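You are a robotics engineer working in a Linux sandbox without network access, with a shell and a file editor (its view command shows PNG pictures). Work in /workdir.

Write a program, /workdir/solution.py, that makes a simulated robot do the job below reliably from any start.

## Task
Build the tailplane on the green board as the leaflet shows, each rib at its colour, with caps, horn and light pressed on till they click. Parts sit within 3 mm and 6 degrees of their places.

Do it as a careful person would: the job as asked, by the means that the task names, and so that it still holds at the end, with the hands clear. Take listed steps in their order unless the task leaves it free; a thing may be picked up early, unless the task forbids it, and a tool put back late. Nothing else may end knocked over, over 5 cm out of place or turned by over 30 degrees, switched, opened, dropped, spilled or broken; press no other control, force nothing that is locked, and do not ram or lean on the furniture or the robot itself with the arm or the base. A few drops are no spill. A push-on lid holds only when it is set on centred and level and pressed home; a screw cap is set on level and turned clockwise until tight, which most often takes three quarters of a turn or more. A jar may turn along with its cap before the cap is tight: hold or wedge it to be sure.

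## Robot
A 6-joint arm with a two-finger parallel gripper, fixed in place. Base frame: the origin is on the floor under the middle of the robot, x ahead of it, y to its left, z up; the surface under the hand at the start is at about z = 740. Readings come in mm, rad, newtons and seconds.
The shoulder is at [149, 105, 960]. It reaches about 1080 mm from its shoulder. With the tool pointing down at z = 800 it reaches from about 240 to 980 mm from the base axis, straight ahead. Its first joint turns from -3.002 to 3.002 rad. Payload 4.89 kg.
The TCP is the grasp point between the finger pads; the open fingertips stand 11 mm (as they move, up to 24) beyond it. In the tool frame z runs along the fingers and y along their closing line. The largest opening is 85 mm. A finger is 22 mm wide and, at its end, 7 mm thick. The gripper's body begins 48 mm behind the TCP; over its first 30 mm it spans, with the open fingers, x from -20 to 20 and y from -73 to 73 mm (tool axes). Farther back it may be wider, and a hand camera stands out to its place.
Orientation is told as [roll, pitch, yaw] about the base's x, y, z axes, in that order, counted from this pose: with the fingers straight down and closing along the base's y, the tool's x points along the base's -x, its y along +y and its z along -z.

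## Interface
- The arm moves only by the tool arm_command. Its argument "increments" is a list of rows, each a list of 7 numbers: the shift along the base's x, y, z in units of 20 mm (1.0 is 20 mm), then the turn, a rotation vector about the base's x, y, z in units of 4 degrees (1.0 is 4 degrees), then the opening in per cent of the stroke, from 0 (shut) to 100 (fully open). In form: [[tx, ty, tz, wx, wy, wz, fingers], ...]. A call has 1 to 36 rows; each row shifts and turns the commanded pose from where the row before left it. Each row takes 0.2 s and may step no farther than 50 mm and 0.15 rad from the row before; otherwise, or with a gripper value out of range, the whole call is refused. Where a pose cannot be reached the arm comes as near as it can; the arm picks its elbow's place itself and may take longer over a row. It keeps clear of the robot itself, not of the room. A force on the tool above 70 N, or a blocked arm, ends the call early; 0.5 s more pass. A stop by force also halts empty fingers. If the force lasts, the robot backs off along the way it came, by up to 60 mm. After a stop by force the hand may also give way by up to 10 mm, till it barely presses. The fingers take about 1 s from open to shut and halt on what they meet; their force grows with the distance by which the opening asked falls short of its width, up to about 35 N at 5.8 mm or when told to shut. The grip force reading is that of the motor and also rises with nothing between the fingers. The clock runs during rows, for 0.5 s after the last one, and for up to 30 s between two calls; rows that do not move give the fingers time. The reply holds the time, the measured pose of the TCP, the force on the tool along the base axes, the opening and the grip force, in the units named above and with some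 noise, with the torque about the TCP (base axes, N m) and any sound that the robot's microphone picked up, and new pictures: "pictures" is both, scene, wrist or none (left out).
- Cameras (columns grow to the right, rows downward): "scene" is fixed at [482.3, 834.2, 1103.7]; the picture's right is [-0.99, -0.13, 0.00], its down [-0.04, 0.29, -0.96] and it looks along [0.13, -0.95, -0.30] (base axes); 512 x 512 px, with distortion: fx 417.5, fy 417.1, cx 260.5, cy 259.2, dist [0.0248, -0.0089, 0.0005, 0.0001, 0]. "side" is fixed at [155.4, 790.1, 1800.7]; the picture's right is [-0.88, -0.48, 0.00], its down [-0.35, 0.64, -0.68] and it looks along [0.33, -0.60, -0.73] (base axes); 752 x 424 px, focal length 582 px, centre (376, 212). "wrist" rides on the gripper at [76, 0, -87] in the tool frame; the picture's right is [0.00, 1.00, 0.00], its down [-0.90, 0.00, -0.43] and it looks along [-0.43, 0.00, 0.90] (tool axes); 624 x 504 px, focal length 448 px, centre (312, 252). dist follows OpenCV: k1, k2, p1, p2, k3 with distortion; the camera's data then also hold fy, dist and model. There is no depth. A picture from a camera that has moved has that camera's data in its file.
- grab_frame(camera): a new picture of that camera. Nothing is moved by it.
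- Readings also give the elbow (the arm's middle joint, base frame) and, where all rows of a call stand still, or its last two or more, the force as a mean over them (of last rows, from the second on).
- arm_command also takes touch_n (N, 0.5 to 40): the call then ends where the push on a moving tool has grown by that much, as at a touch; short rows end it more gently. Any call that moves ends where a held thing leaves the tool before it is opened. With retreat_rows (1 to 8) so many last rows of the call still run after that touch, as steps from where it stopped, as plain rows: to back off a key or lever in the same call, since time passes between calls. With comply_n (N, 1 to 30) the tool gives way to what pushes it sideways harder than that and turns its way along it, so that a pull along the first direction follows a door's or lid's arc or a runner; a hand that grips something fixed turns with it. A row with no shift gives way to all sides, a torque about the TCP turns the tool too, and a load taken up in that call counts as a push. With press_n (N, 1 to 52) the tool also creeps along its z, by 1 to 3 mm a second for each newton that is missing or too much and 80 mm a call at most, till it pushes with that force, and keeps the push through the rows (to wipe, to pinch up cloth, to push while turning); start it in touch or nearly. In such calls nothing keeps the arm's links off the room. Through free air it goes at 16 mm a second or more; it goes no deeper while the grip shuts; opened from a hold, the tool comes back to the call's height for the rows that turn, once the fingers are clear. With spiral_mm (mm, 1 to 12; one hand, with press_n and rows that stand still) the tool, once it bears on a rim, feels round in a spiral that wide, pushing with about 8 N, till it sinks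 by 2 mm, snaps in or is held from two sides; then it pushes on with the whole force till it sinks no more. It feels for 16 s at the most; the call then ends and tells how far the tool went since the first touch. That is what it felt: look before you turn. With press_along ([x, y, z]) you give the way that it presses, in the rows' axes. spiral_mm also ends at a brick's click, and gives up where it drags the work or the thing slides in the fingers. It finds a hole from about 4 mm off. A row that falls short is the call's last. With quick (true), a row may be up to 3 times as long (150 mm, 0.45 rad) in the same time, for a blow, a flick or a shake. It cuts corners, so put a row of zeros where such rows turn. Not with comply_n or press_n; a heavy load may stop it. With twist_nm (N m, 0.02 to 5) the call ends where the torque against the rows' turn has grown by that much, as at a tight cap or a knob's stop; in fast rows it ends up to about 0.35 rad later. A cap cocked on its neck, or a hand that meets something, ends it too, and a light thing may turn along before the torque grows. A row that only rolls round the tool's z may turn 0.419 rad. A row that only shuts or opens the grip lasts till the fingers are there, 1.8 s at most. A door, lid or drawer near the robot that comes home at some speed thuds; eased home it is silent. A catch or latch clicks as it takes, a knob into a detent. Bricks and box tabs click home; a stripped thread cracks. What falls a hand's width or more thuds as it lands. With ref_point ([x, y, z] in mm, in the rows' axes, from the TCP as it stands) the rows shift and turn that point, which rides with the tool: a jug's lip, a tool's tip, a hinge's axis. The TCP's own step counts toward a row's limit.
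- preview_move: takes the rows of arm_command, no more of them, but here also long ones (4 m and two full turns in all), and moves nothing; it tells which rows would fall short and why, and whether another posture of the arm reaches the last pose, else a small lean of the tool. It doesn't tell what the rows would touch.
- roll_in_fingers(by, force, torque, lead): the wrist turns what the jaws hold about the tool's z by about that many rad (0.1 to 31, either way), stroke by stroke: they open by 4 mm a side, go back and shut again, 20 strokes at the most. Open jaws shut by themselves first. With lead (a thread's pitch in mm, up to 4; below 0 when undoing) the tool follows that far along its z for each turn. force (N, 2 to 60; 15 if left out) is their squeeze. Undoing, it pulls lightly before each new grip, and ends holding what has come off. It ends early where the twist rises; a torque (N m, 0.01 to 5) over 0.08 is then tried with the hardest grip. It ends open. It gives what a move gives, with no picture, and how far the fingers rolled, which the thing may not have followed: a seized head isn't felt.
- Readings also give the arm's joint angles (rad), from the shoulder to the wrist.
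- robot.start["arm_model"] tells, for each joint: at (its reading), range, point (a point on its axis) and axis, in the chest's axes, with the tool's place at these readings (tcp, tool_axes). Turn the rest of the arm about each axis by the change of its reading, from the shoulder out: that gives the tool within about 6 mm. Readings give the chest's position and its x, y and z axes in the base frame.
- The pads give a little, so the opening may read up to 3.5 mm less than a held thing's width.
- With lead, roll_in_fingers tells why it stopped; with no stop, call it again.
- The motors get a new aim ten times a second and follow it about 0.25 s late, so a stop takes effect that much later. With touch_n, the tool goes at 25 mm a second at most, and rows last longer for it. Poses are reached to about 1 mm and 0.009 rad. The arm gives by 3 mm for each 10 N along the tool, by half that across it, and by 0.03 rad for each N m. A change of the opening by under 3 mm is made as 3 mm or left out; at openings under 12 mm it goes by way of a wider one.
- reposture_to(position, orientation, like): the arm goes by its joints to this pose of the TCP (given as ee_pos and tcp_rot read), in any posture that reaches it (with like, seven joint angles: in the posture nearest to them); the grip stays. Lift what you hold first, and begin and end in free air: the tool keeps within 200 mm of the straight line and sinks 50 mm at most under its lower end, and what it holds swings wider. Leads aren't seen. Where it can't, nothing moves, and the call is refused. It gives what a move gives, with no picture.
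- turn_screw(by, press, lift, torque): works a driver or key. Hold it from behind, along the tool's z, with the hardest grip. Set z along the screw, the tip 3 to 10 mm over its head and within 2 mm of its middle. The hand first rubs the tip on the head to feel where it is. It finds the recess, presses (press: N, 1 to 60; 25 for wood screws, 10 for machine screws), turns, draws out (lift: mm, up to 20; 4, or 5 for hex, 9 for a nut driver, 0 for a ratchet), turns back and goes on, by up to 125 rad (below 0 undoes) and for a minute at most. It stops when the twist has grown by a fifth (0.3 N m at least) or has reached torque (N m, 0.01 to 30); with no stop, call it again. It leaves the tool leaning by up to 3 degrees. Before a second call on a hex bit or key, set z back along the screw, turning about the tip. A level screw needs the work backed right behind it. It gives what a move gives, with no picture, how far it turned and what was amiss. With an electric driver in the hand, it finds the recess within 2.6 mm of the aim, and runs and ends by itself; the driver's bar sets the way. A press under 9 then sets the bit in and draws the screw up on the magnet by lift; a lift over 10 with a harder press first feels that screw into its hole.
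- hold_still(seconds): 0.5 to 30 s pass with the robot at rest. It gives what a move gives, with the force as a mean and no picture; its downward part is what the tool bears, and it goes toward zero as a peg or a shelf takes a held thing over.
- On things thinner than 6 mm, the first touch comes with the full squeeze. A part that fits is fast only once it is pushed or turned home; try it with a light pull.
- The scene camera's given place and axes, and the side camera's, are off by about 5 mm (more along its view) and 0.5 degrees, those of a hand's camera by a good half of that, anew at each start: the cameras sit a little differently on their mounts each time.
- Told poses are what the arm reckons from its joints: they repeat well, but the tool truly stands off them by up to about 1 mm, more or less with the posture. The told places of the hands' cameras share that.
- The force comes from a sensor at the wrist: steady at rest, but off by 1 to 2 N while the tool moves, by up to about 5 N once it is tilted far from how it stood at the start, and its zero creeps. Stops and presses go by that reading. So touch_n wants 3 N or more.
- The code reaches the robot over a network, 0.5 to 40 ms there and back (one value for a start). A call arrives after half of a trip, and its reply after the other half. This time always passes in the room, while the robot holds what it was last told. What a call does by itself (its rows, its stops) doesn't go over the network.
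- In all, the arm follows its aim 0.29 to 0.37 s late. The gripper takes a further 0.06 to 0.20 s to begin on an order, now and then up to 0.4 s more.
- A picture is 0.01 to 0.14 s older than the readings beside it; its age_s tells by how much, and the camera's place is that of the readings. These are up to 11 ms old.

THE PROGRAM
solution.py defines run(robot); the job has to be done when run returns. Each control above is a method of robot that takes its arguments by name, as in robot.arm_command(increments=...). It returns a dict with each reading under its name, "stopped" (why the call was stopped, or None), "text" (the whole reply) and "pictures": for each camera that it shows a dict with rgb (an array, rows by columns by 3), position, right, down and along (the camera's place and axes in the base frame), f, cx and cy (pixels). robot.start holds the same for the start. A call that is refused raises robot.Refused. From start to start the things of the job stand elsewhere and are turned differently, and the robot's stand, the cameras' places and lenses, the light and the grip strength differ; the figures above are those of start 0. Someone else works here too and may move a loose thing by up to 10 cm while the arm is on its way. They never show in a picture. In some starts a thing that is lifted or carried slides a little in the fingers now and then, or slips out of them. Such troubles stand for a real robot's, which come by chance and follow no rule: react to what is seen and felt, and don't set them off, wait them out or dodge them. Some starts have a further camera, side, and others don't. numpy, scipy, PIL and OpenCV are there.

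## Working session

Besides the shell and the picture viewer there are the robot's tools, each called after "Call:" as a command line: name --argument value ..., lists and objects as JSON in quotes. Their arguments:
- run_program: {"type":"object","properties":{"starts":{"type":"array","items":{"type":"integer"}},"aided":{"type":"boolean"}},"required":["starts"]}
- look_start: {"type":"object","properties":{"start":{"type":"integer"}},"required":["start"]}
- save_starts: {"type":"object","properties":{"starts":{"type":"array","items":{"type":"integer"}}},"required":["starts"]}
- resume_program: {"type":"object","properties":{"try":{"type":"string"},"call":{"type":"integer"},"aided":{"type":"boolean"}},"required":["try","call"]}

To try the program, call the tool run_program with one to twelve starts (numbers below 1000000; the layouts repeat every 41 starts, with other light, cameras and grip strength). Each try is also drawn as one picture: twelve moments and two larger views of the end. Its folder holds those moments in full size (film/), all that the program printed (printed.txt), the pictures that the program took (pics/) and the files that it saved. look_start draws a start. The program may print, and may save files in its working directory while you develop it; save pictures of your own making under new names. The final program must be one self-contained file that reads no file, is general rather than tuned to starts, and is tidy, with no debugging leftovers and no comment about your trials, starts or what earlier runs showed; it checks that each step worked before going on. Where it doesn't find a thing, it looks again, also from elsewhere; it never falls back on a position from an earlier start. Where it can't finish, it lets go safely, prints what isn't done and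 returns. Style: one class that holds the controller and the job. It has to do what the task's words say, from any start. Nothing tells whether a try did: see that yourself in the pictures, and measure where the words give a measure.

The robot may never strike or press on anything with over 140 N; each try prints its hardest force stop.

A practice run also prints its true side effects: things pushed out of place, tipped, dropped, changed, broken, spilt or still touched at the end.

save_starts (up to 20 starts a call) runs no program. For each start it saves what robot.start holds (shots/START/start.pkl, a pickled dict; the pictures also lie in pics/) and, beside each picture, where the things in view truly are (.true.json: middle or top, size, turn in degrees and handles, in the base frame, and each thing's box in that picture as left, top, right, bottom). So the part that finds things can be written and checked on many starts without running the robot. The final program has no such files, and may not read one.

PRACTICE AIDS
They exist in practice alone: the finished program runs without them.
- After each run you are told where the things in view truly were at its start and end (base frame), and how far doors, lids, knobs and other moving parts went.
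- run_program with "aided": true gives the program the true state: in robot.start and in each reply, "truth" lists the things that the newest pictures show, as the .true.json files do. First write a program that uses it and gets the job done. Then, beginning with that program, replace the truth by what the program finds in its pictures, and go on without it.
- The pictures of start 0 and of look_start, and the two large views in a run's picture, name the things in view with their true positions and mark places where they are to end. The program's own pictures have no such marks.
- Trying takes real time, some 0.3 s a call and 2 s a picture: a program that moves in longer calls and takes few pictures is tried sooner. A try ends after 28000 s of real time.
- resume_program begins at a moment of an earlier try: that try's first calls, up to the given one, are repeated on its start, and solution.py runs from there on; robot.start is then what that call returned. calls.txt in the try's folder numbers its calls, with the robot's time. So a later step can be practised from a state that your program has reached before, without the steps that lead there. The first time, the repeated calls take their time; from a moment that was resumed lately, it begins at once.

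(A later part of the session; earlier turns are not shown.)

```bash
cd /workdir; sed -n 290,422p src/h_builder.py; cat src/d_arm.py
```

```text
                found = search(part, rests, scenes, window, others)
                best = found if found.merit > lead * best.merit else best
        if anyhow and best.merit < 0.7:
            found = steadied(part, hunt(part.shape, scenes, self.obstacles(part), window, self.rng), scenes)
            best = found if found.merit > 1.1 * best.merit else best
        part.pose = part.righted(best.pose) if best.merit > 0.33 else None
        return best.merit

    def find_again(self, part):
        """Looks for a part round where it was last, then all over the bench, and at last closely."""
        def around(spot, reach):
            return [np.clip((at - reach, at + reach), *limits) for at, limits in zip(spot, (BENCH_X, BENCH_Y))]

        views, merit, length = [], 0.0, part.shape.length
        if part.last_at is not None:
            views = self.look_round(part.last_at * (1, 1, 0), 310 + 0.3 * length)
            self.review(views, part.last_at)
            merit = self.locate(part, views, around(part.last_at, 130 + 0.5 * length), True)
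        if merit < 0.5:
            merit = self.locate(part, views + self.survey(), anyhow=True)
        if part.pose is not None and (merit < 0.6 or length < 60):
            spot = apply(part.pose, part.shape.middle)
            merit = self.locate(part, self.look_round(spot, 170 + 0.5 * length), around(spot, 30 + 0.5 * length), True)
        if part.pose is None or (merit < 0.45 and length < 60):
            part.pose = None
            raise Trouble(f"the {part.name} is nowhere to be seen")

    def review(self, views, spot):
        """Refits the loose parts near a spot, and looks for those that have gone."""
        for part in self.parts:
            if part.placed or part.pose is None or np.linalg.norm(
                    (apply(part.pose, part.shape.points) - spot)[:, :2], axis=1).min() > 110:
                continue
            seen = sight(part.shape, part.pose, self.scenes(views, part), level(4, 2))
            if seen.merit > 0.3:
                part.pose = seen.pose
            else:
                part.lose(part.pose)
                self.locate(part, views)

    def confirm(self, part, view):
        """Refits a loose part in a close view, and gives it up for lost if it is not there."""
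        seen = sight(part.shape, part.pose, self.scenes([view], part), level(4, 0 if len(part.turns) > 2 else 3))
        if seen.merit < 0.27:
            part.lose(part.pose)
            raise Trouble(f"the {part.name} is not where it was")
        part.pose = seen.pose

    def gauge(self, view):
        """Fits the pose of the held part between the fingers, where it may have sunk or swung."""
        shape, scenes = self.held.shape, self.scenes([view])
        pads = pose(Z * (fingertip(self.reply["width"]) - 7))
        camera, local = inv(view.camera) @ self.tool @ pads, inv(pads) @ self.in_hand
        down = -self.tool[2, :3] * (1, 0, 1)
        trials = [(0.04, 0, (0.8, 0.4, 0.5, 0.5, 0.3, 0.7), {0: 1.5})]
        trials += [(0.0, sunk, (0.8 + 3 * abs(down[0]), 0.4, 3, 0.7, 3, 0.7), {0: 1.5, 2: 2.5, 4: 4}) for sunk in (1.5, 5)]
        trials += [(-0.2, 4, (6, 0.5, 6, 1, 10, 1), {0: 12, 2: 10, 4: 20})]
        best = None
        for favour, sunk, sigma, ranges in trials:
            match = align(shape, scenes, lambda x, _: camera @ twist(x) @ local, sigma, ranges,
                          np.r_[sunk * down, 0, 0, 0], rounds=4)
            score = match.support + favour - 0.1 * max(0, -1.5 - match.x[:3] @ down)
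            if best is None or score > best[0]:
                best = score, match
        self.in_hand = pads @ twist(best[1].x) @ local
        return best[1]

    def offset_seen(self, thing, view):
        """How far a thing seems to lie off its pose in a view with the held part."""
        scenes = self.scenes([view], thing)
        scenes[0][1].draw(self.held.shape, inv(view.camera) @ self.tool @ self.in_hand, HAND)
        seen = sight(thing.shape, thing.pose, scenes, (), sigma=(1, 1, 0.2, 0.05, 0.05, 0.3))
        return seen.pose @ inv(thing.pose) if seen.support > 0.4 else np.eye(4)

    def misfit(self, part, views):
        """Measures a part that should be in its seat; returns how far it is off, a degree counting 0.5 mm."""
        scenes = self.scenes(views, part)
        seat = min((part.target @ pose(yaw=yaw) for yaw in part.turns), key=lambda s: part.shape.distance(s, part.pose))
        seen = sight(part.shape, seat, scenes, level(1.5, 1), (1, 1, 0.4, 1.5, 0.3, 1.5))
        others = [sight(part.shape, shifted(seat, Z * up), scenes, (3, 0, 4, 0, 800 / (part.shape.length + 40)), (3, 3, 4, 3, 3, 3))
                  for up in (3, 9)]
        other = max(others, key=lambda s: s.merit)
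        seen = other if other.merit > seen.merit + 0.06 else seen
        if seen.merit < 0.25:
            return np.inf
        ends = [part.shape.middle + side * X * np.ptp(part.shape.corners[:, 0]) / 2 for side in (-1, 1)]
        off = max(*np.linalg.norm(apply(seen.pose, ends) - apply(seat, ends), axis=1),
                  0.5 * np.linalg.norm(difference(seat, seen.pose)[3:]))
        part.pose = seat if off < 1.5 else seen.pose
        return off

    def check(self, parts, step, tolerance):
        """Looks whether some parts are in their seats, closely where in doubt, and presses home what stands proud.

        The parts of earlier steps are half hidden, so they are measured less well and given more leeway.
        """
        views = [view for x, swing in ((-70, 75), (0, 0), (70, -75))
                 for view in self.look_at(np.array([x, -10, 20]), 290, swing, 5)]
        for part in parts:
            limit = tolerance if part.step == step else 6.5
            if not part.placed or part.carrier or self.misfit(part, views) < limit - 0.5:
                continue
            for pressed in (False, True):
                off = self.misfit(part, self.look_round(apply(part.seat, part.shape.middle), 170 + 0.3 * part.shape.length))
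                if pressed or not limit < off < 12:
                    break
                self.attempt(self.tamp, part, [10])
            part.placed = off < limit
            if off == np.inf:
                part.lose(part.seat)

    # ------------------------------------------------------------ planning

    def stages(self, part, rests):
        """Poses on the bare bench, within easy reach, where a part may be put down; the roomiest first."""
        cell, low = 4.0, np.array([BENCH_X[0], BENCH_Y[0]])
        bare = np.ones((int(np.ptp(BENCH_X) / cell), int(np.ptp(BENCH_Y) / cell)), np.uint8)
        last = np.array(bare.shape) - 1
        bare[tuple(np.clip((self.obstacles(part)[:, :2] - low) // cell, 0, last).astype(int).T)] = 0
        room = np.pad(cv2.distanceTransform(bare, cv2.DIST_L2, 5)[9:-9, 9:-9], 9) * cell
        spots = np.argwhere(bare[::3, ::3]) * 3
        off_reach = np.abs(np.hypot(*(low + spots * cell - self.shoulder[:2]).T) - 600)
        spots, off_reach = spots[off_reach < 200], off_reach[off_reach < 200]
        stages = []
        for rest, yaw in itertools.product(rests, (0, 90, 180, 270)):
            rest = pose(yaw=yaw) @ rest
            rest = shifted(rest, -apply(rest, part.shape.middle) * (1, 1, 0))
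            outline = np.unique(apply(rest, part.shape.points)[:, :2] // (2 * cell), axis=0).astype(int) * 2 + 1
            least = room[tuple(np.clip(spots[:, None] + outline, 0, last).T)].min(0)
            worth = (least > 12) * np.minimum(least, 120) * (1 - off_reach / 400)
            for _ in range(3):
                if worth.any():
                    spot = spots[worth.argmax()]
# ---------------------------------------------------------------- arm and hand

DOWN = np.diag([-1.0, 1.0, -1.0])
FULL_OPENING = 85.0
LONGEST_REACH, SHORTEST_REACH, LAST_JOINT_LIMIT = 806.0, 190.0, 171.0
LINK_RADIUS, BODY_BULGE = 60.0, 115.0


class Posture:
    """Where the links lie for one tool pose or a stack of them; shoulder is on the arm's axis."""

    def __init__(self, tool, shoulder):
        self.shoulder, self.along = shoulder, tool[..., :3, 2]
        self.wrist = tool[..., :3, 3] - 242.2 * self.along - shoulder
        x, y = self.wrist[..., 0], self.wrist[..., 1]
        swing = np.arctan2(y, x) - np.arcsin(np.minimum(134 / np.hypot(x, y), 1))
        self.outward = np.stack([np.cos(swing), np.sin(swing), 0 * swing], -1)
        self.side = np.cross(Z, self.outward)
        self.backward = unit(np.cross(self.side, self.along))
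        self.forearm = self.wrist + 100 * self.backward - 134 * self.side
        self.roll = np.degrees(np.arctan2(
            np.sum(np.cross(self.backward, tool[..., :3, 0]) * self.along, -1),
            np.sum(self.backward * tool[..., :3, 0], -1)))
        self.stretch = np.linalg.norm(self.forearm, axis=-1)
        shortest = SHORTEST_REACH + BODY_BULGE * ramp(self.forearm[..., 2], 80, -40)
        self.reachable = ((self.stretch < LONGEST_REACH) & (np.abs(self.roll) < LAST_JOINT_LIMIT)
                          & (np.sum(self.forearm * self.outward, -1) > shortest))

    def links(self):
        """The middle lines of the forearm and of the wrist, as a chain of points."""
        towards = self.forearm / self.stretch
        along = (self.stretch ** 2 + 425 ** 2 - 392 ** 2) / (2 * self.stretch)
        elbow = along * towards + np.sqrt(max(425 ** 2 - along ** 2, 0)) * np.cross(towards, self.side)
        return self.shoulder + np.array([elbow, self.forearm, self.forearm + 134 * self.side,
                                         self.wrist, self.wrist + 80 * self.along])


def sweep(start, goal, shoulder):
    """Poses from start to goal round the arm's axis, with the last joint turning the direct way."""
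    def state(tool):
        offset = tool[:3, 3] - shoulder
        along = turn(Z, -heading(offset)) @ tool[:3, 2]
        return np.r_[heading(offset), np.hypot(*offset[:2]), offset[2], along, Posture(tool, shoulder).roll]

    first = state(start)
    change = state(goal) - first
    change[0] = wrap(change[0])
    count = max(np.linalg.norm(goal[:3, 3] - start[:3, 3]) / 34, abs(change[6]) / 6 + abs(change[0]) / 6,
                np.linalg.norm(change[3:6]) / 0.1)
    path = []
    for share in np.linspace(0, 1, int(count) + 2)[1:-1]:
        now = first + share * change
        swing = turn(Z, now[0])
        tool = pose(shoulder + swing @ (now[1], 0, now[2]))
        tool[:3, 2] = along = swing @ unit(now[3:6])
        tool[:3, 0] = turn(along, now[6]) @ Posture(tool, shoulder).backward
        tool[:3, 1] = np.cross(along, tool[:3, 0])
        path.append(tool)
    return path + [goal]


def fingertip(opening):
    """How far the fingertips stand beyond the TCP."""
    return np.sqrt(57.15 ** 2 - (opening / 2 - 5.5) ** 2) - 32.9


def hand_boxes(opening):
    """Low and high corners of boxes round the half of the hand on the tool's +y side."""
    face, tip = opening / 2, fingertip(opening)
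    return np.array([
        [(-11, face, tip - 37.5), (11, face + 7.1, tip)],
        [(-8, face + 7, tip - 37.5), (8, face + 13.8, tip - 5)],
        [(-19.5, face, tip - 58), (19.5, face + 28, tip - 36)],
        [(-22, 0, -100), (22, min(face + 44, 76), tip - 55)],
        [(-42, 0, -165), (42, 42, -86)],
        [(32, 0, -132), (88, 32, -81)],
        [(80, 0, -132), (100, 32, -95)],
        [(-58, 0, -119), (-32, 24, -71)]])


def hand_corners(opening):
    corners = np.array([c for box in hand_boxes(opening) for c in itertools.product(*box.T)])
    return np.vstack([corners, corners * (1, -1, 1)])


@functools.lru_cache(maxsize=None)
def hand_points(opening):
    """Points on those faces of the hand that can meet something from above."""
    points = []
    for (low, high), spacing in zip(hand_boxes(opening), (4, 4, 6, 8, 9, 9, 9, 9)):
        grid = np.array(list(itertools.product(
            *[np.linspace(a, b, int(np.ceil((b - a) / spacing)) + 1) for a, b in zip(low, high)])))
        points.append(grid[(grid[:, 0] == low[0]) | (grid[:, 0] == high[0]) | (grid[:, 2] == high[2])])
    return np.vstack(points + [p * (1, -1, 1) for p in points]).astype(np.float32)


@functools.lru_cache(maxsize=None)
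def finger_shape(opening):
    """The fingers as far as the wrist camera sees them."""
    shape = Shape()
    for low, high in hand_boxes(opening)[:4]:
        for side in (-1, 1):
            inner = side * max(low[1], opening / 2)
            shape.box((low[0], high[0]), (inner, side * high[1]), (low[2], high[2]), "black")
    return shape.done()


def hand_gap(tool, opening, points, most=10.0):
    """The least distance from the hand to the bench and to some points, up to most."""
    lowest = apply(tool, hand_corners(opening))[:, 2].min()
    points = points[points[:, 2] > lowest - most]
    local = apply(inv(tool), points[np.abs(points - tool[:3, 3]).max(1) < 190])
    local[:, 1] = np.abs(local[:, 1])
    gap = min(most, lowest - BENCH_Z + 1.5)
    for low, high in hand_boxes(opening):
        beyond = np.maximum(low - local, local - high)
        beyond = beyond[beyond.max(1) < gap]
        if len(beyond):
            gap = min(gap, np.linalg.norm(np.maximum(beyond, 0), axis=1).min())
    return gap


def arm_gap(posture, points):
    """The least distance from the arm's links to the bench and to some points."""
    chain = posture.links()
    points = points[points[:, 2] > chain[:, 2].min() - LINK_RADIUS - 10]
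    gap = chain[:, 2].min() - BENCH_Z
    for a, b in zip(chain, chain[1:]):
        share = np.clip((points - a) @ (b - a) / ((b - a) @ (b - a)), 0, 1)
        gap = np.linalg.norm(points - a - share[:, None] * (b - a), axis=1).min(initial=gap)
    return gap - LINK_RADIUS
```

```bash
cd /workdir; cat src/e_parts.py; cat dev/lay.py dev/sm.sh dev/dbg.py dev/res.py dev/rp.py dev/ed.py; ls runs
```

```text
# ---------------------------------------------------------------- the parts

@dataclass(eq=False)
class Thing:
    name: str
    shape: Shape
    pose: np.ndarray = None


@dataclass(frozen=True)
class Grip:
    """Two opposite faces of a part, across one of its axes.

    face gives their ranges along the two other axes, the lower axis first.  Along the first of
    these, best is where the pads should lie, and landmarks are where something shows how far a
    long part has slid.  On narrow faces the fingers sink deeper than planned, till they touch down.
    """
    axis: int
    span: tuple
    face: tuple
    best: float = 0.0
    cost: float = 0.0
    landmarks: tuple = ()
    sink: float = 0.0

    @property
    def width(self):
        return self.span[1] - self.span[0]

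    @functools.lru_cache(maxsize=4)
    def holds(self, shape):
        """Tool poses in the part's frame with enough of the pads on the faces, and their costs."""
        closing, plane = np.eye(3)[self.axis], np.delete(np.eye(3), self.axis, 0)
        low, high = np.array(self.face, float).T
        centre = np.array([np.clip(self.best, low[0], high[0]), high[1]])
        spots = [centre[i] + step * np.arange(np.ceil((low[i] - 14 - centre[i]) / step), (high[i] + 14 - centre[i]) / step)
                 for i, step in enumerate((np.clip((high[0] - low[0]) / 10, 2, 5), 1.5))]
        tips = np.array(list(itertools.product(*spots)))
        pad = np.mgrid[-10:11:2, -23:0:2].reshape(2, -1).T
        ample = min(330, 0.9 * np.minimum(high - low, 22).prod())
        beyond = np.abs(shape.skin @ closing - np.mean(self.span)) - self.width / 2
        juts = np.unique(np.round(shape.skin[(beyond > 0.8) & (beyond < 8)] @ plane.T), axis=0)
        poses, costs = [], []
        for angle in np.radians(np.arange(0, 360, 10)):
            across, along = np.array([[np.cos(angle), np.sin(angle)], [np.sin(angle), -np.cos(angle)]])
            points = tips[:, None] + pad @ np.array([across, along])
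            cover = ramp(np.minimum(points - low, high - points), -1, 1).prod(-1)
            share = np.minimum(4 * cover.sum(1) / ample, 1)
            s, t = np.moveaxis((juts - tips[:, None]) @ np.c_[across, along], -1, 0)
            keep = (share > 0.33) & ~np.any((np.abs(s) < 12.2) & (t < 1.2), axis=1)
            contact = np.einsum("ij,ijk->ik", cover[keep], points[keep]) / cover[keep].sum(1)[:, None]
            cost = (self.cost + 14 * (1 - share[keep]) ** 2 + 0.04 * np.abs(contact[:, 0] - self.best)
                    + np.abs((contact - tips[keep]) @ np.c_[across, along]) @ (0.3, 0.02))
            for side in (closing, -closing):
                rot = np.c_[np.cross(side, along @ plane), side, along @ plane]
                tool = np.tile(pose(rot=rot), (len(cost), 1, 1))
                tool[:, :3, 3] = (tips[keep] - fingertip(self.width) * along) @ plane + closing * np.mean(self.span)
                marks = np.c_[self.landmarks, [high[1]] * len(self.landmarks)] @ plane
                ahead = (marks - tool[:, None, :3, 3]) @ rot[:, 0]
                unseen = len(marks) > 0 and ~np.any((ahead > 28) & (ahead < 75), axis=1)
                poses.append(tool)
                costs.append(cost + 12 * unseen)
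        return np.vstack(poses), np.concatenate(costs)


@dataclass(eq=False)
class Wall:
    """A low, fixed edge: y points away from it at its foot, and gap is the room a finger needs there."""
    foot: np.ndarray
    gap: float


@dataclass(eq=False)
class Part(Thing):
    """A part with its seat, and with what it takes to get it there.

    entry is how high above its seat it first meets anything, and drop from how high it may be let
    slide home; homes are its poses in holders; turns about z and spins about its long axis leave
    it unchanged; crown is where it is pressed; carrier is the part that it is pressed on to; walls
    are where it can be stood up when it lies flat; trestles are where a bar that is a little higher
    than wide can be rolled over when it lies on its side.
    """
    step: int = 0
    seat: np.ndarray = None
    grips: tuple = ()
    entry: float = 0.0
    drop: float = 0.0
    homes: tuple = ()
    turns: tuple = (0,)
    spins: tuple = (np.eye(3),)
    walls: tuple = ()
    trestles: tuple = ()
    crown: tuple = None
    carrier: "Part" = None
    placed: bool = False
    last_at: np.ndarray = None

    @property
    def target(self):
        """The seat, where its carrier has really come to lie."""
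        if self.carrier is None or not self.carrier.placed:
            return self.seat
        return self.carrier.pose @ inv(self.carrier.seat) @ self.seat

    def lose(self, last_pose):
        self.pose, self.placed, self.last_at = None, False, apply(last_pose, self.shape.middle)

    def righted(self, place):
        """Of the poses that look just like one, that with z highest and y most level."""
        alike = place @ pose(self.shape.middle) @ [pose(rot=r) for r in self.spins] @ pose(-self.shape.middle)
        return alike[np.argmax(np.round(alike[:, 2, 2] - np.abs(alike[:, 2, 1]), 2))]

    def nearest_rest(self, place):
        return max((rest @ pose(yaw=yaw) for rest in self.rests for yaw in self.turns),
                   key=lambda rest: rest[2, :3] @ place[2, :3])

    def falls_to(self, place):
        """The number of the rest that it ends in when it is let go so tilted."""
        ups = self.righted(place)[2, :3] @ [turn(Z, yaw) for yaw in self.turns]
        return np.argmin([np.arccos(min(1, (ups @ rest[2, :3]).max())) / tipping_angle(self.shape, rest)
                          for rest in self.rests])

    def rests(self):
        """The different poses in which it can stand or lie on the bench, upright first."""
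        rests = []
        for axis, degrees in ((X, 0), (X, 90), (X, -90), (X, 180), (Y, 90), (Y, -90)):
            rest = self.righted(resting(self.shape, turn(axis, degrees)))
            twins = [r @ pose(yaw=yaw) for r in rests for yaw in self.turns]
            if all(rest[2, :3] @ r[2, :3] < 0.9 for r in twins) and tipping_angle(self.shape, rest) > 4:
                rests.append(rest)
        return rests


def resting(shape, rot):
    """The pose in which a shape comes to rest on the bench when it is laid down turned by rot."""
    centre = shape.skin.mean(0)
    planes = ConvexHull(shape.corners).equations
    planes = planes[planes[:, :3] @ rot.T[:, 2] < -0.9]
    normal = planes[np.argmax(planes @ np.r_[centre, 1]), :3]
    rot = Rotation.align_vectors([-Z], [rot @ normal])[0].as_matrix() @ rot
    return pose(Z * (BENCH_Z - (shape.corners @ rot[2]).min()), rot=rot)


def tipping_angle(shape, rest):
    """How far a resting shape can be tilted before it falls over."""
    corners, centre = apply(rest, shape.corners), apply(rest, shape.skin.mean(0))
    floor = corners[:, 2].min()
    foot = ConvexHull(corners[corners[:, 2] < floor + 0.3, :2], qhull_options="QJ")
    return np.degrees(np.arctan2(-(foot.equations @ np.r_[centre[:2], 1]).max(), centre[2] - floor))


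def dome_grips(radius, height):
    return [Grip(1, (-radius, radius), ((-2, 2), (0, height - 5.5))), Grip(2, (0, height), ((-3, 3), (-3, 3)), cost=8)]


def make_parts():
    """The parts in the order of the leaflet's steps."""
    both_ways, any_way = (0, 180), tuple(range(0, 360, 30))
    stands = [pose((0, y, RACK_Z)) for y in STAND_Y]
    rack = [pose((x, RACK_Y, RACK_Z), 90) for x in RACK_X]
    round_z = [turn(Z, angle) for angle in range(0, 360, 5)]
    spar_grips = [Grip(1, (-4.5, 4.5), ((-80, 80), (0, 28))), Grip(2, (0, 28), ((-70, 70), (-4.5, 4.5)), cost=4, sink=4)]
    spar_grips += [Grip(2, (0, 28), ((x - 12, x + 12), (-4.5, 4.5)), x, cost=14, sink=4) for x in (-126, 126)]
    parts = [Part(name, spar_shape(material, side < 0), step=2, seat=pose((0, side * SPAR_Y, 0)), entry=14,
                  homes=stands, grips=spar_grips, turns=both_ways, crown=(0, 0, 28),
                  walls=[Wall(pose((0, side * (SPAR_Y - 12), 0), 90 + 90 * side), 3)])
             for name, material, side in (("main spar", "wood", 1), ("hinge spar", "brown", -1))]

    def crosspiece(name, shape, step, x, grips, **more):
        return Part(name, shape, step=step, seat=pose((x, 0, 6), 90), entry=22, grips=grips,
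                    crown=(0, 0, 34), **more)

    rib_grips = [Grip(1, (-3, 3), ((-28, 28), (0, 34)), 8), Grip(2, (0, 34), ((-27, 27), (-3, 3)), 8, cost=4, sink=5)]
    stand_sides = [Wall(pose((side * 80, -203, BENCH_Z), side * 90), 22) for side in (-1, 1)]
    over_block = Grip(2, (0, 34), ((-27, 27), (-10, 10)), 16, cost=4)
    parts += [crosspiece(f"{colour} rib", rib_shape(nose, colour), 3, x, rib_grips, homes=rack, walls=stand_sides)
              for x, nose, colour in zip(RIB_X, RIB_NOSE, RIB_COLOURS)]
    root = crosspiece("root block", block_shape(111).done(), 4, -BLOCK_X,
                      [Grip(1, (-10, 10), ((-42, 70), (0, 34)), 20), over_block], drop=8)
    tip = crosspiece("tip block", tip_shape(), 4, BLOCK_X,
                     [Grip(1, (-40.7, 10), ((-16, 24), (0, 30)), 4), over_block], drop=8)
    bracket_grips = [Grip(1, (-9, 9), ((-21, 11), (0, 18)), -14), Grip(0, (-21, 11), ((-9, 9), (6, 17)), cost=1),
                     Grip(2, (0, 18), ((-18, -7), (-9, 9)), -12, cost=4)]
    brackets = [Part(f"{end} bracket", bracket_shape(), step=5, seat=pose((x, -SPAR_Y, 10), 90), entry=18,
                     grips=bracket_grips, drop=5, crown=(-9, 0, 18))
                for end, x in (("root", -HINGE_X), ("tip", HINGE_X))]
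    elevator = Part("elevator", elevator_shape(), step=6, seat=pose((0, HINGE_Y, 16)), entry=22,
                    grips=[Grip(1, (-25.4, 23), ((-35, 60), (0, 12)), landmarks=(SOCKET[0], HINGE_X))], crown=(0, 0, 12))
    parts += [root, tip, *brackets, elevator]
    parts += [Part(bracket.name.replace("bracket", "cap"), dome_shape(7.9, 15.5, 6, "black"), step=7,
                   seat=pose((bracket.seat[0, 3], HINGE_Y, 28)), entry=10, turns=any_way, spins=round_z,
                   grips=dome_grips(7.9, 15.5), carrier=bracket, crown=(0, 0, 15.5)) for bracket in brackets]
    stringer = Shape().box((-140, 140), (-5, 5), (0, 11), "wood").done()
    trestles = [pose((x - 18.5, RACK_Y + 17, BENCH_Z + 16), 90) for x in RACK_X[:-1]]
    trestles.append(pose((0, np.mean(STAND_Y), BENCH_Z + 16)))
    parts += [Part(f"{side} stringer", stringer, step=8, seat=pose((0, y, 30)), entry=10, turns=both_ways,
                   spins=[turn(X, angle) for angle in range(0, 360, 90)], trestles=trestles,
                   grips=[Grip(1, (-5, 5), ((-120, 120), (0, 11)), landmarks=(-140, 140))], crown=(0, 0, 11))
              for side, y in (("front", SPAR_Y), ("rear", -SPAR_Y))]
    rod = Shape().lathe([(6, -139), (6, 139)], "orange", (0, 6), axis=0).done()
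    slope = heading((RIB_X[-1] - RIB_X[0], RIB_NOSE[-1] - RIB_NOSE[0]))
    parts.append(Part("leading edge rod", rod, step=9, seat=pose((0, np.mean(RIB_NOSE), 14), slope), entry=16,
                      turns=both_ways, homes=[pose((*CRADLE, RACK_Z), 90)], crown=(0, 0, 12),
                      spins=[turn(X, angle) for angle in range(0, 360, 5)],
                      grips=[Grip(1, (-6, 6), ((-120, 120), (3, 9)), landmarks=(-139, 139))]))
    parts.append(Part("light", dome_shape(8.8, 19, 6, "green"), step=10, seat=tip.seat @ pose((*LAMP_PIN, 30)),
                      entry=10, turns=any_way, spins=round_z, grips=dome_grips(8.8, 19), carrier=tip, crown=(0, 0, 19)))
    horn_grips = [Grip(1, (-3, 3), ((-8, 8), (4, 30))),
                  Grip(0, (-11.9, 11.9), ((-8.8, 8.8), (0, 3.7)), cost=3),
                  Grip(0, (-7.3, 7.3), ((-4.8, 4.8), (-9.4, 0)), cost=4),
                  Grip(0, (-6.8, 6.8), ((-3, 3), (20, 25)), cost=9)]
    parts.append(Part("horn", horn_shape(), step=10, seat=elevator.seat @ pose((*SOCKET, 12), 90), entry=9.5,
                      turns=both_ways, homes=[pose(HOLDER, 90)], carrier=elevator, crown=(0, 0, 30.5),
                      grips=horn_grips, drop=5))
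    return parts


"""a builder for a saved start, from the true places"""
from t19 import desc
from rp import *
import truth,sys
def layout(s):
    b=TailplaneBuilder(Fake(pickle.load(open(f'/workdir/shots/{s}/start.pkl','rb')))); f=truth.frame(s)
    b.jig=pose((f[0],f[1],752),f[2]); b.room.pose=np.eye(4); b.leaflet.pose=pose((0,205,BENCH_Z)); b.P={p.name:p for p in b.parts}
    for t in truth.things(s):
        key={'hinge bracket':'bracket'}.get(t['name'],t['name'])
        p=next((p for p in b.parts if key in p.name and p.pose is None),None)
        if p is None: continue
        c=apply(inv(b.jig),t['centre']); yaw=t['yaw']-f[2]+90*any(k in key for k in('rib','block','bracket'))
        p.pose=pose(c,yaw)@pose(-p.shape.middle)
    return b
if __name__=='__main__':
  for s in map(int,sys.argv[1:]):
    b=layout(s); out=[]
    for p in b.parts:
        if p.pose is not None and p.step>3:
            d=np.hypot(*(apply(p.pose,p.shape.middle)-b.shoulder)[:2])
            if d>850:
                try: pl=b.next_carry(p); r=desc(b,p,pl)
                except Trouble: r='NOWAY'
                if 'skew' in r or 'NO' in r or 'PINCH' in r or d>930: out.append('%s d%.0f %s'%(p.name,d,re.sub(r'ax. | tip\[.*?\]| up\[.*','',r)))
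        p.pose,p.placed=p.seat,True
    print(s,*out,sep=' | ',flush=True)
#!/bin/bash
# sm.sh tag [from] [lines]: only what is out of the ordinary
awk "/${2:-==}/,0" /workdir/runs/$1*/log.txt | grep -E "==|!!|DROP|locate|plan cost|GAVE|shove|stand_up|aside|tamp|push|reach|Error|Trace|end #" | grep -v -E " (put|follow|confirm|next_carry):" | python3 -c "
import sys,re
last=None
for l in sys.stdin:
    l=re.sub(r' +',' ',l.strip()).replace('[ ','['); l=re.sub(r' [0-9.]+s$','',l)
    if l.startswith('=='):
        name=l[3:l.index(' (')]; n=re.search(r'#\d+',l)[0]
        print(('\n== '+name if name!=last else '')+' '+n,end=' '); last=name; continue
    m=re.match(r'plan cost (\S+) w (\S+) open (\S+) tip \[.*?\] lean (\S+) (\S+) (skew )?goal \[(\S+) (\S+) (\S+)',l)
    if m: l='P(c%.0f w%s/%s %s>%s %s@%.0f,%.0f,%.0f)'%(float(m[1]),m[2],m[3],m[4],m[5],m[6] or '',float(m[7]),float(m[8]),float(m[9]))
    l=re.sub(r'FORCED DROP .*? (0\.\d+) .*',r'DROP',l); l=re.sub(r'^#\d+ (push|tamp) .*? clicked ',r'\1 ',l)
    l=re.sub(r'locate '+(last or 'zz')+' ','L',l).replace('. ',' ').replace('.]',']').replace(', ',',').replace('.0,',',').replace('.0]',']').replace('-0,','0,')
    print(l[:140],end='; ')
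print()
" | head -${3:-60}


# ======================= development logging =======================
import time as _time, pickle as _pickle, traceback as _tb
np.set_printoptions(precision=1,suppress=True,linewidth=220)
_log=open('log.txt','w'); _n=[0]; _tiles=[]; _last=[None]; _fits=[]
def LOG(*a): print(*a,file=_log,flush=True)
class _Robot:
    def __init__(s,r): s.r=r; s.start=r.start; s.Refused=r.Refused
    def __getattr__(s,k):
        f=getattr(s.r,k)
        def g(**kw):
            out=f(**kw); _n[0]+=1; _widths[_n[0]]=out.get('width')
            extra=[l for l in out['text'].split('\n') if not l.startswith(('time','ee_pos','tcp_rot','force','mean force','ft_torque','width','grasp_force','joint','elbow','chest','wrist','stopped in row')) and l.strip()]
            if k=='grab_frame': return out
            if out['stopped'] or extra or 'press_n' in kw or (_inlower[0] and ('touch_n' in kw or _inlower[0]>1)):
                if _inlower[0]: _inlower[0]=2
                b=_B[0]; R=b.jig[:3,:3].T; t=apply(inv(b.jig),out['ee_pos'])
                LOG('      #%d'%_n[0],{q:v for q,v in kw.items() if q not in('increments','press_along')},'tcp',t,'F',R@out['force'],'T',np.round(100*R@out['ft_torque']),'w',out['width'],(out['stopped'] or '').replace('the force on the tool changed by as much as was asked','touch').replace('; the commanded pose now lies on the row\'s line, as far along as the tool got','')[:150],' | '.join(extra)[:260])
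            return out
        return g
_inlower=[0]; _B=[None]; _widths={}
_align=align
def align(*a,**k):
    _last[0]=m=_align(*a,**k); _fits.append(m); del _fits[:-8]; return m
def _tile(label,m=None):
    m=m or _last[0]
    for o in m.outlines[:1]:
        im=np.clip(255*(o.view.rgb[...,::-1]/255.)**0.77,0,255).astype(np.uint8)
        a=np.maximum(o.pixels.min(0)-30,0).astype(int); b=(o.pixels.max(0)+30).astype(int); im=im[a[1]:b[1],a[0]:b[0]]
        z=min(3,420/max(im.shape[:2])); im=cv2.resize(im,None,fx=z,fy=z,interpolation=cv2.INTER_CUBIC)
        for p in o.pixels: cv2.circle(im,tuple(np.round(((p-a+0.5)*z-0.5)*16).astype(int).tolist()),10,(255,0,255),-1,cv2.LINE_AA,4)
        im=np.pad(im,((16,0),(0,max(0,150-im.shape[1])),(0,0))); cv2.putText(im,'%d %s'%(_n[0],label),(1,12),0,0.42,(255,255,255),1,cv2.LINE_AA)
        import os; os.makedirs('fits',exist_ok=True); cv2.imwrite('fits/%03d_%s.jpg'%(_n[0],label.replace(' ','_')),im,[1,92])
def _wrap(name,after,before=None):
    f=getattr(TailplaneBuilder,name,None)
    if f is None: return
    def g(self,*a,**k):
        ctx=before(self,*a,**k) if before else None; t0=_time.process_time()
        try: r=f(self,*a,**k)
        except Trouble as e:
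            _inlower[0]=0
            LOG('   !! #%d %s: %s'%(_n[0],name,e),[w for w in _widths.values() if w is not None][-3:] if 'missed' in str(e) else '')
            if name in('confirm','gauge') and _last[0]: _tile('FAIL '+name); LOG('      support %.2f colour %.2f'%(_last[0].support,colour_share(_last[0].outlines)))
            raise
        after(self,r,ctx,_time.process_time()-t0,*a,**k); return r
    setattr(TailplaneBuilder,name,g)
def _state(b):
    _pickle.dump(dict(jig=b.jig,gains=b.gains,mount=b.mount,err=b.mount_error,leaflet=b.leaflet.pose,parts=[(p.pose,p.placed) for p in b.parts]),open('state%03d.pkl'%_n[0],'wb'))
def _q(): return 'sup %.2f col %.2f'%(_last[0].support,colour_share(_last[0].outlines))
def _plan(b,p,c,t,part,*a):
    if p.goal is None: return LOG('   plan cost PINCH %.1f w %.0f open %.0f tip'%(p.cost,p.grip.width,p.opening),apply(p.hold,Z*fingertip(p.grip.width)).round(),'lean %.0f'%lean(part.pose@p.grasp),'%.1fs'%t)
    LOG('   plan cost %.1f w %.0f open %.0f tip'%(p.cost,p.grip.width,p.opening),apply(p.hold,Z*fingertip(p.grip.width)),'lean %.0f %.0f'%(lean(part.pose@p.grasp),lean(p.goal@p.hold)),'skew' if not np.allclose(p.hold,p.grasp) else '','goal',untwist(p.goal),'%.1fs'%t)
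_wrap('next_carry',_plan)
_wrap('calibrate',lambda b,r,c,t,v:LOG('calibrated',untwist(b.jig),untwist(b.mount_error),'%.2f'%r.support))
_wrap('locate',lambda b,r,c,t,p,*a,**k:LOG('   #%d locate %-17s %.2f'%(_n[0],p.name,r),*([] if p.pose is None else [apply(p.pose,p.shape.middle).round(),'up',p.pose[2,:3].round(2).tolist(),'yaw %.0f'%heading(p.pose[:,0])]),'%.0fs'%t))
for _k in('stand_up','shove'): _wrap(_k,lambda *a:_inlower.__setitem__(0,0),lambda b,p,*a,_k=_k:(LOG('   #%d %s'%(_n[0],_k),p.name),_state(b),_inlower.__setitem__(0,2)))
_wrap('roll_over',lambda b,*a:(_inlower.__setitem__(0,0),LOG('   #%d rolled over; stand_up'%_n[0])),lambda b:_inlower.__setitem__(0,2))
_wrap('confirm',lambda b,r,c,t,p,*a:(LOG('   #%d confirm'%_n[0],_q(),difference(c,p.pose)),_tile('confirm '+p.name)),lambda b,p,*a:p.pose)
_wrap('gauge',lambda b,r,c,t,*a:(LOG('   #%d gauge'%_n[0],'sup %.2f col %.2f'%(r.support,colour_share(r.outlines)),r.x,'+-',r.spread,'w',b.reply['width'],'%.1fs'%t),_tile('gauge '+b.held.name,r)))
_wrap('offset_seen',lambda b,r,c,t,th,v:(LOG('   offset',th.name,_q(),difference(th.pose,r@th.pose)),th is b.board or _tile('offset '+th.name)))
def _insp(b,r,c,t,p,v):
    s=min((p.seat@pose(yaw=y) for y in p.turns),key=lambda s:p.shape.distance(s,p.pose))
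    if r>1.5 or p.step==max(q.step for q in b.parts if q.placed or q is p):
        LOG('   #%d misfit %-16s %.1f'%(_n[0],p.name,r),difference(s,p.pose),len(v),'!!' if r>2.5 else '')
_wrap('misfit',_insp)
_wrap('check',lambda b,r,c,t,*a:(LOG('   check %.0fs'%t),_state(b)))
_wrap('find_again',lambda *a:None,lambda b,p:(LOG('   find_again',p.name,p.last_at),_state(b)))
_wrap('follow',lambda *a,**k:None); _wrap('put',lambda *a,**k:None); _wrap('set_aside',lambda *a,**k:LOG('   set aside'))
_wrap('lower',lambda b,r,c,t,g,d,*a:(LOG('   lower drop %.0f short'%d,np.round(r,1),'off',difference(g,b.tool@b.in_hand)),_inlower.__setitem__(0,0)),lambda *a:_inlower.__setitem__(0,1))
_wrap('take',lambda b,r,c,t,p:LOG('   #%d took w %.1f'%(_n[0],b.reply['width'])),lambda b,p:(LOG('== %s (after #%d, t=%.0f)'%(p.name,_n[0],b.reply['time'])),_state(b)))
for _k in('push','tamp','feel_in'): _wrap(_k,lambda b,r,c,t,*a,_k=_k,**k:LOG('   #%d %s'%(_n[0],_k),a[-1],'clicked',b.clicked))
_sl=spot_leaflet
def spot_leaflet(*a):
    s=_sl(*a); LOG('leaflet %.2f'%s.support,None if s.pose is None else untwist(s.pose)); return s
_run=run
def run(robot):
    _pickle.dump(robot.start,open('start.pkl','wb')); r=_Robot(robot); _init=TailplaneBuilder.__init__
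    def init(self,*a): _B[0]=self; _init(self,*a)
    TailplaneBuilder.__init__=init
    try: _run(r)
    except Exception: LOG(_tb.format_exc()); raise
    finally: LOG('end #%d cpu %.0f'%(_n[0],_time.process_time())); _state(_B[0]); _pickle.dump(_widths,open('widths.pkl','wb'))
"""res.py tag call ...: writes dev/st.py, which lets a resumed program start from the builder's state"""
import sys,glob,pickle,base64,numpy as np
sts=[]
for tag,n in zip(sys.argv[1::2],map(int,sys.argv[2::2])):
    run=glob.glob(f'/workdir/runs/{tag}*')[0]; start=pickle.load(open(run+'/start.pkl','rb'))
    f=max((int(f.split('state')[-1][:-4]),f) for f in glob.glob(run+'/state*.pkl') if int(f.split('state')[-1][:-4])<=n)[1]; print(f)
    st=pickle.load(open(f,'rb')); st['arm']={k:start[k] for k in('arm_model','chest position')}; st['n']=n
    st['t']=[float(l.split()[1]) for l in open(run+'/calls.txt') if l.split()[0]==str(n)][0]; sts.append(st)
open('/workdir/dev/st.py','w').write('''
import base64 as _b64
_STS=_pickle.loads(_b64.b64decode(%r))
_init0=TailplaneBuilder.__init__
def _init1(b,robot):
    _ST=min(_STS,key=lambda s:abs(s['t']-robot.start['time'])); _n[0]=_ST['n']
    robot.start=dict(robot.start,**_ST['arm']); robot.start['pictures']=robot.grab_frame(camera='wrist')['pictures']; _pickle.dump(robot.start,open('start.pkl','wb'))
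    _init0(b,robot); b.jig,b.gains,b.mount,b.mount_error,b.leaflet.pose=(_ST[k] for k in('jig','gains','mount','err','leaflet')); b.room.pose=np.eye(4)
    for p,(q,ok) in zip(b.parts,_ST['parts']): p.pose,p.placed=q,ok
    b.read(robot.start); b.aim=b.tool; b.opening=85.0; b.P={p.name:p for p in b.parts}
TailplaneBuilder.__init__=_init1
TailplaneBuilder.prepare=lambda b:None
''' % base64.b64encode(pickle.dumps(sts)))
"""replay helper: a builder at call n of a run"""
from lib import *
import json,re,os
class Fake:
    def __init__(s,start): s.start=start
    def grab_frame(s,camera): return {'pictures':{'wrist':s.pic}}
def picture(run,n):
    calls=[int(l.split()[0]) for l in open(run+'/calls.txt') if 'grab_frame' in l]
    n=sorted(int(os.path.basename(f).split('_')[0]) for f in glob.glob(run+'/pics/*_wrist.png'))[calls.index(n)-len(calls)]
    j=json.load(open(f'{run}/pics/{n:03d}_wrist.json')); j=j.get('camera',j) if isinstance(j.get('camera'),dict) else j
    j['rgb']=cv2.imread(f'{run}/pics/{n:03d}_wrist.png')[...,::-1].copy(); return j
def at(tag,n,width=None):
    run=glob.glob(f'/workdir/runs/{tag}*')[0]; s=int(run.split('start')[-1])
    f=f'{run}/start.pkl' if os.path.exists(f'{run}/start.pkl') else f'/workdir/shots/{s}/start.pkl'
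    b=TailplaneBuilder(Fake(pickle.load(open(f,'rb')))); b.run=run
    st=pickle.load(open(max((int(f.split('state')[-1][:-4]),f) for f in glob.glob(run+'/state*.pkl') if int(f.split('state')[-1][:-4])<=n)[1],'rb'))
    b.jig,b.gains,b.mount,b.mount_error,b.leaflet.pose=st['jig'],st['gains'],st['mount'],st['err'],st['leaflet']; b.room.pose=np.eye(4)
    for p,(q,ok) in zip(b.parts,st['parts']): p.pose,p.placed=q,ok
    b.P={p.name:p for p in b.parts}
    return b
def shot(b,n,width=None):
    b.robot.pic=picture(b.run,n)
    if width is None: width=[w for k,w in pickle.load(open(b.run+'/widths.pkl','rb')).items() if k<=n and w is not None][-1]
    b.reply={'width':width}; v=b.take_view(); b.tool=b.aim=inv(b.jig)@v.told@inv(b.mount); return v
def sub(path,old,new,count=1):
    path='/workdir/src/'+path if '/' not in path else path
    s=open(path).read(); assert s.count(old)>=1,(path,old); assert count!=1 or s.count(old)==1,('ambiguous',old); open(path,'w').write(s.replace(old,new))
def between(path,start,end,new):
    path='/workdir/src/'+path if '/' not in path else path
    s=open(path).read(); a=s.index(start); b=s.index(end,a+1); open(path,'w').write(s[:a]+new+s[b:])
003_start0
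004_start0
005_start0
006_start2
007_start0
008_start0
008_start1
008_start8
009_start0
010_start1
011_start1
012_start0
012_start2
013_start0
014_start0
014_start2
014_start8
015_start10
015_start4
015_start9
016_start0
016_start2
016_start4
017_start3
017_start5
018_start5
019_start6
019_start7
020_start7
021_start11
021_start12
022_start11
022_start12
023_start13
023_start14
023_start15
024_start14
025_start16
025_start17
025_start18
025_start19
025_start20
025_start21
```

```bash
cd /workdir/dev; ./sm.sh 025_start16 'rear stringer' | cut -c1-2500; echo; ./sm.sh 025_start17 | cut -c1-600; echo; ./sm.sh 015_start9 | grep -i bracket | cut -c1-900; cat t19.py t18.py; ls ../shots
```

```text
#29 locate rear stringer 0.90 [514 16 -6] up [0,0,1] yaw 113; #29 locate leading edge rod 0.87 [304 -32 -6] up [0,0,1] yaw 93; #29 locate light 0.91 [522 -173 -2] up [0,0,1] yaw -0; #29 locate horn 0.71 [352 -211 14] up [0,0,1] yaw 90; #29 locate root block 0.75 [-329 118 5] up [0,0,1] yaw 96; 
== main spar #29 P(c1 w9/23 0>0 @0,35,0); 
== hinge spar #45 P(c1 w9/23 0>0 @0,-35,0); 
== red rib #65 P(c0 w6/20 0>0 @-128,0,6); 
== yellow rib #79 P(c0 w6/20 0>0 @-76,0,6); 
== green rib #93 P(c0 w6/20 0>0 @-26,0,6); 
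== blue rib #107 P(c0 w6/20 0>0 @26,0,6); 
== black rib #122 P(c0 w6/20 0>0 @76,0,6); 
== white rib #137 P(c0 w6/20 0>0 @128,0,6); 
== root block #157 P(c9 w20/34 0>0 @-151,0,6); 
== tip block #171 P(c4 w51/65 20>20 @-354,14,-12);  #186 P(c12 w51/65 0>0 @151,0,6); 
== root bracket #206 P(c6 w32/46 10>10 @-102,-35,10); 
== tip bracket #221 P(c2 w32/46 0>0 @102,-35,10); 
== elevator #241 P(c1 w48/62 0>0 @0,-85,16); 
== root cap #263 P(c1 w16/30 0>0 @-101,-85,30); push False; 
== tip cap #282 P(c4 w16/30 0>0 @102,-85,28); push True; 
== front stringer #304 P(c5 w10/24 0>0 @0,35,30); 
== rear stringer #320 P(c28 w10/19 20>0 skew @0,-35,30); !! #328 take: the fingers missed the rear stringer [0,18.9,18.9]; #333 L0.76 [510 14 -7] up [0,0,1] yaw 114;  #333 P(c36 w10/42 41>40 skew @0,-35,30); !! #341 take: the fingers missed the rear stringer [0,42.4,42.4]; #346 L0.77 [578 42 -7] up [0,0,1] yaw 112;  #346 !! #346 take: there is no way to grip the rear stringer; #346 shove rear stringer; !! #346 shove: there is no free way; #349 L0.76 [578 42 -7] up [0,0,1] yaw 112;  #349 !! #349 take: there is no way to grip the rear stringer; #349 shove rear stringer; !! #349 shove: there is no free way; #352 L0.75 [578 42 -7] up [0,0,1] yaw 112;  #352 !! #352 take: there is no way to grip the rear stringer; #352 shove rear stringer; !! #352 shove: there is no free way; #355 L0.77 [579 42 -7] up [0,0,1] yaw 112;  #355 !! #355 take: there is no way to grip the rear stringer; #355 shove rear stringer; !! #355 shove: there is no free way; #364 L0.73 [579 42 -7] up [0,0,1] yaw 112;  #364 !! #364 take: there is no way to grip the rear stringer; #364 shove rear stringer; !! #364 shove: there is no free way; #367 L0.75 [579 42 -7] up [0,0,1] yaw 112;  #367 !! #367 take: there is no way to grip the rear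 stringer; #367 shove rear stringer; !! #367 shove: there is no free way; #370 L0.74 [578 42 -7] up [0,0,1] yaw 112;  #370 !! #370 take: there is no way to grip the rear stringer; #370 shove rear stringer; !! #370 shove: there is no free way; #373 L0.74 [578 42 -7] up [0,0,1] yaw 112;  #373 !! #373 take: there is no way to grip the rear stringer; #373 shove rear stringer; !! #373 shove: there is no free way; #376 L0.76 [578 42 -7] up [0,0,1] yaw 112;  #376 !! #376 take: there is no way to grip the rear stringer; #376 shove rear stringer; !! #376 shove: there is no free way; #379 L0.75 [578 42 -7] up [0,0,1] yaw 112;  #379 !! #379 take: there is no way to grip the rear stringer; #379 shove rear stringer; !! #379 shove: there is no free way; #388 L0.73 [578 42 -7] up [0,0,1] yaw 112;  #388 !! #388 take: there is no way to grip the rear stringer; #388 shove rear stringer; !! #388 shove: there is no free way; #391 L0.74 [578 42 -7] up [0,0,1] yaw 112;  #391 !! #391 take: there is no way to grip the rear stringer; #391 shove rear stringer; !! #391 shove: there is no free way; #394 L0.76 [579 42 -7] up [0,0,1] yaw 112;  #394 !! #394 take: there is no way to grip the rear stringer; #394 shove rear stringer; !! #394 shove: there is no free way; #397 L0.74 [578 42 -7] up [0,



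== tip bracket #45 P(c5 w32/46 0>0 @102,-35,10); FORCED DROP tip bracket 1.00 [102 -62 94]; 
== root bracket #213 P(c1 w18/32 0>0 @-102,-35,10); DROP; 
from rp import *
import sys,re
def desc(b,p,pl):
    if pl.goal is None: return '[%.0f PINCH w%.0f/%.0f tip%s lean %.0f side %.0f]'%(pl.cost,pl.grip.width,pl.opening,apply(pl.hold,Z*fingertip(pl.grip.width)).round().astype(int).tolist(),lean(p.pose@pl.grasp),np.degrees(np.arcsin((p.pose@pl.grasp)[2,1])))
    tip=apply(pl.hold,Z*fingertip(pl.grip.width))
    return '[%.0f ax%d w%.0f/%.0f tip%s lean %.0f>%.0f%s -> %s]'%(pl.cost,pl.grip.axis,pl.grip.width,pl.opening,tip.round().astype(int).tolist(),lean(p.pose@pl.grasp),lean(pl.goal@pl.hold),' skew' if not np.allclose(pl.hold,pl.grasp) else '','SEAT' if pl.seating else 'up%s at%s'%(pl.goal[2,:3].round().astype(int).tolist(),apply(pl.goal,p.shape.middle)[:2].round().astype(int).tolist()))
def chain(b,p):
    out=[]; t0=time.time(); keep=p.pose
    for k in range(6):
        try: pl=b.next_carry(p)
        except Trouble as e: out.append('NO WAY'); break
        out.append(desc(b,p,pl))
        if pl.seating or pl.wall or pl.goal is None: break
        p.pose=pl.goal
    p.pose=keep
    return '\n        '.join(out)+' %.0fs'%(time.time()-t0)
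if __name__=='__main__':
    b=at('016_start4',60)
    b=at('016_start4',38); start=[p.pose for p in b.parts]
    for p in b.parts:
        if re.search(sys.argv[1],p.name):
            for r in p.rests[1:]:
                q=pose(yaw=30)@r; p.pose=shifted(q,(np.array([230,-195,0]) if p.step>2 else np.array([0,90,12]))-apply(q,p.shape.middle)*(1,1,0))
                if p.step==2: p.pose=shifted(r,np.array([0,90,12])-apply(r,p.shape.middle)*(1,1,0))
                elif p.step<7: p.pose=shifted(q,np.array([0,-190,0])-apply(q,p.shape.middle)*(1,1,0))
                print(p.name,'up',r[2,:3].round(1),'\n       ',chain(b,p),flush=True)
        p.pose=p.seat; p.placed=True
from rp import *
import sys
def grabs(tag,a,b):
    run=glob.glob(f'/workdir/runs/{tag}*')[0]
    return [c for c in (int(l.split()[0]) for l in open(run+'/calls.txt') if 'grab_frame' in l) if a<c<=b]
def crop(v,p,r=110,z=1.8):
    c=np.clip(v.project(np.array([p],float))[0].astype(int),r,np.array(v.size[::-1])-r)
    im=np.clip(255*(v.rgb[...,::-1]/255.)**0.77,0,255).astype(np.uint8)[c[1]-r:c[1]+r,c[0]-r:c[0]+r]
    return cv2.resize(im,None,fx=z,fy=z,interpolation=cv2.INTER_CUBIC)[::-1,::-1]
if __name__=='__main__':
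    ims=[]
    for tag,a,e,p in (('016_start2',191,200,(-265,-120,10)),('016_start0',212,221,(-100,-70,20))):
        b=at(tag,a+1); ims+=[crop(shot(b,c),p) for c in grabs(tag,a,e)]
    sheet(ims,1600)
0
1
10
11
12
13
14
15
16
17
18
19
2
20
21
22
23
24
25
26
27
3
4
5
6
7
8
9
```

```bash
cd /workdir/dev; time python lay.py $(ls ../shots | sort -n | tr '\n' ' ') 2>&1 | cut -c1-400
```

```text
0
1
2 | rear stringer d944 [5 w10/24 lean 0>0 -> SEAT]
3 | tip block d1018 [8 w51/65 lean 30>30 -> | root bracket d958 [6 w32/46 lean 10>10 -> SEAT] | elevator d1013 [17 w48/62 lean 30>30 -> SEAT]
4
5 | elevator d970 [10 w48/62 lean 20>20 -> SEAT]
6 | tip block d940 [16 w51/65 lean 10>10 -> SEAT] | root bracket d952 [6 w32/46 lean 10>10 -> SEAT] | elevator d931 [3 w48/62 lean 0>0 -> SEAT]
7 | tip block d939 [16 w51/65 lean 10>10 -> SEAT]
8 | root block d1018 [15 w20/52 lean 36>30 skew -> | elevator d1033 [19 w48/62 lean 30>30 -> SEAT]
9 | root bracket d904 NOWAY | elevator d952 [10 w48/62 lean 20>20 -> SEAT]
10 | tip bracket d1023 [21 w18/50 lean 41>40 skew ->
11
12 | tip block d995 [5 w51/65 lean 20>20 ->
13
14
15 | tip block d1047 [17 w51/60 lean 40>40 -> | elevator d991 [10 w48/62 lean 20>20 -> SEAT] | front stringer d952 [5 w10/24 lean 0>0 -> SEAT]
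16 | tip block d977 [4 w51/65 lean 10>10 -> | root bracket d953 [6 w18/32 lean 10>10 -> | rear stringer d1011 [45 w10/32 lean 49>50 skew -> SEAT]
17 | tip block d981 [5 w51/65 lean 20>20 -> | root bracket d942 [6 w32/46 lean 10>10 -> SEAT] | elevator d991 NOWAY | front stringer d970 [8 w10/15 lean 0>0 -> SEAT]
18 | root bracket d936 [6 w32/46 lean 10>10 -> SEAT] | elevator d954 [6 w48/62 lean 0>0 -> SEAT]
19
20 | elevator d968 [10 w48/62 lean 20>20 -> SEAT] | rear stringer d932 [5 w10/24 lean 0>0 -> SEAT]
21 | elevator d1000 [17 w48/62 lean 30>30 -> SEAT]
22 | tip block d984 [7 w51/60 lean 20>20 -> | tip bracket d1026 [9 w18/32 lean 30>30 -> | elevator d978 [7 w48/62 lean 10>10 -> SEAT]
23 | elevator d1006 [12 w48/62 lean 20>20 -> SEAT]
24
25
26
27 | tip bracket d998 [16 w32/64 lean 22>20 skew -> SEAT]
real	3m20.899s
user	4m42.584s
sys	0m1.455s
```

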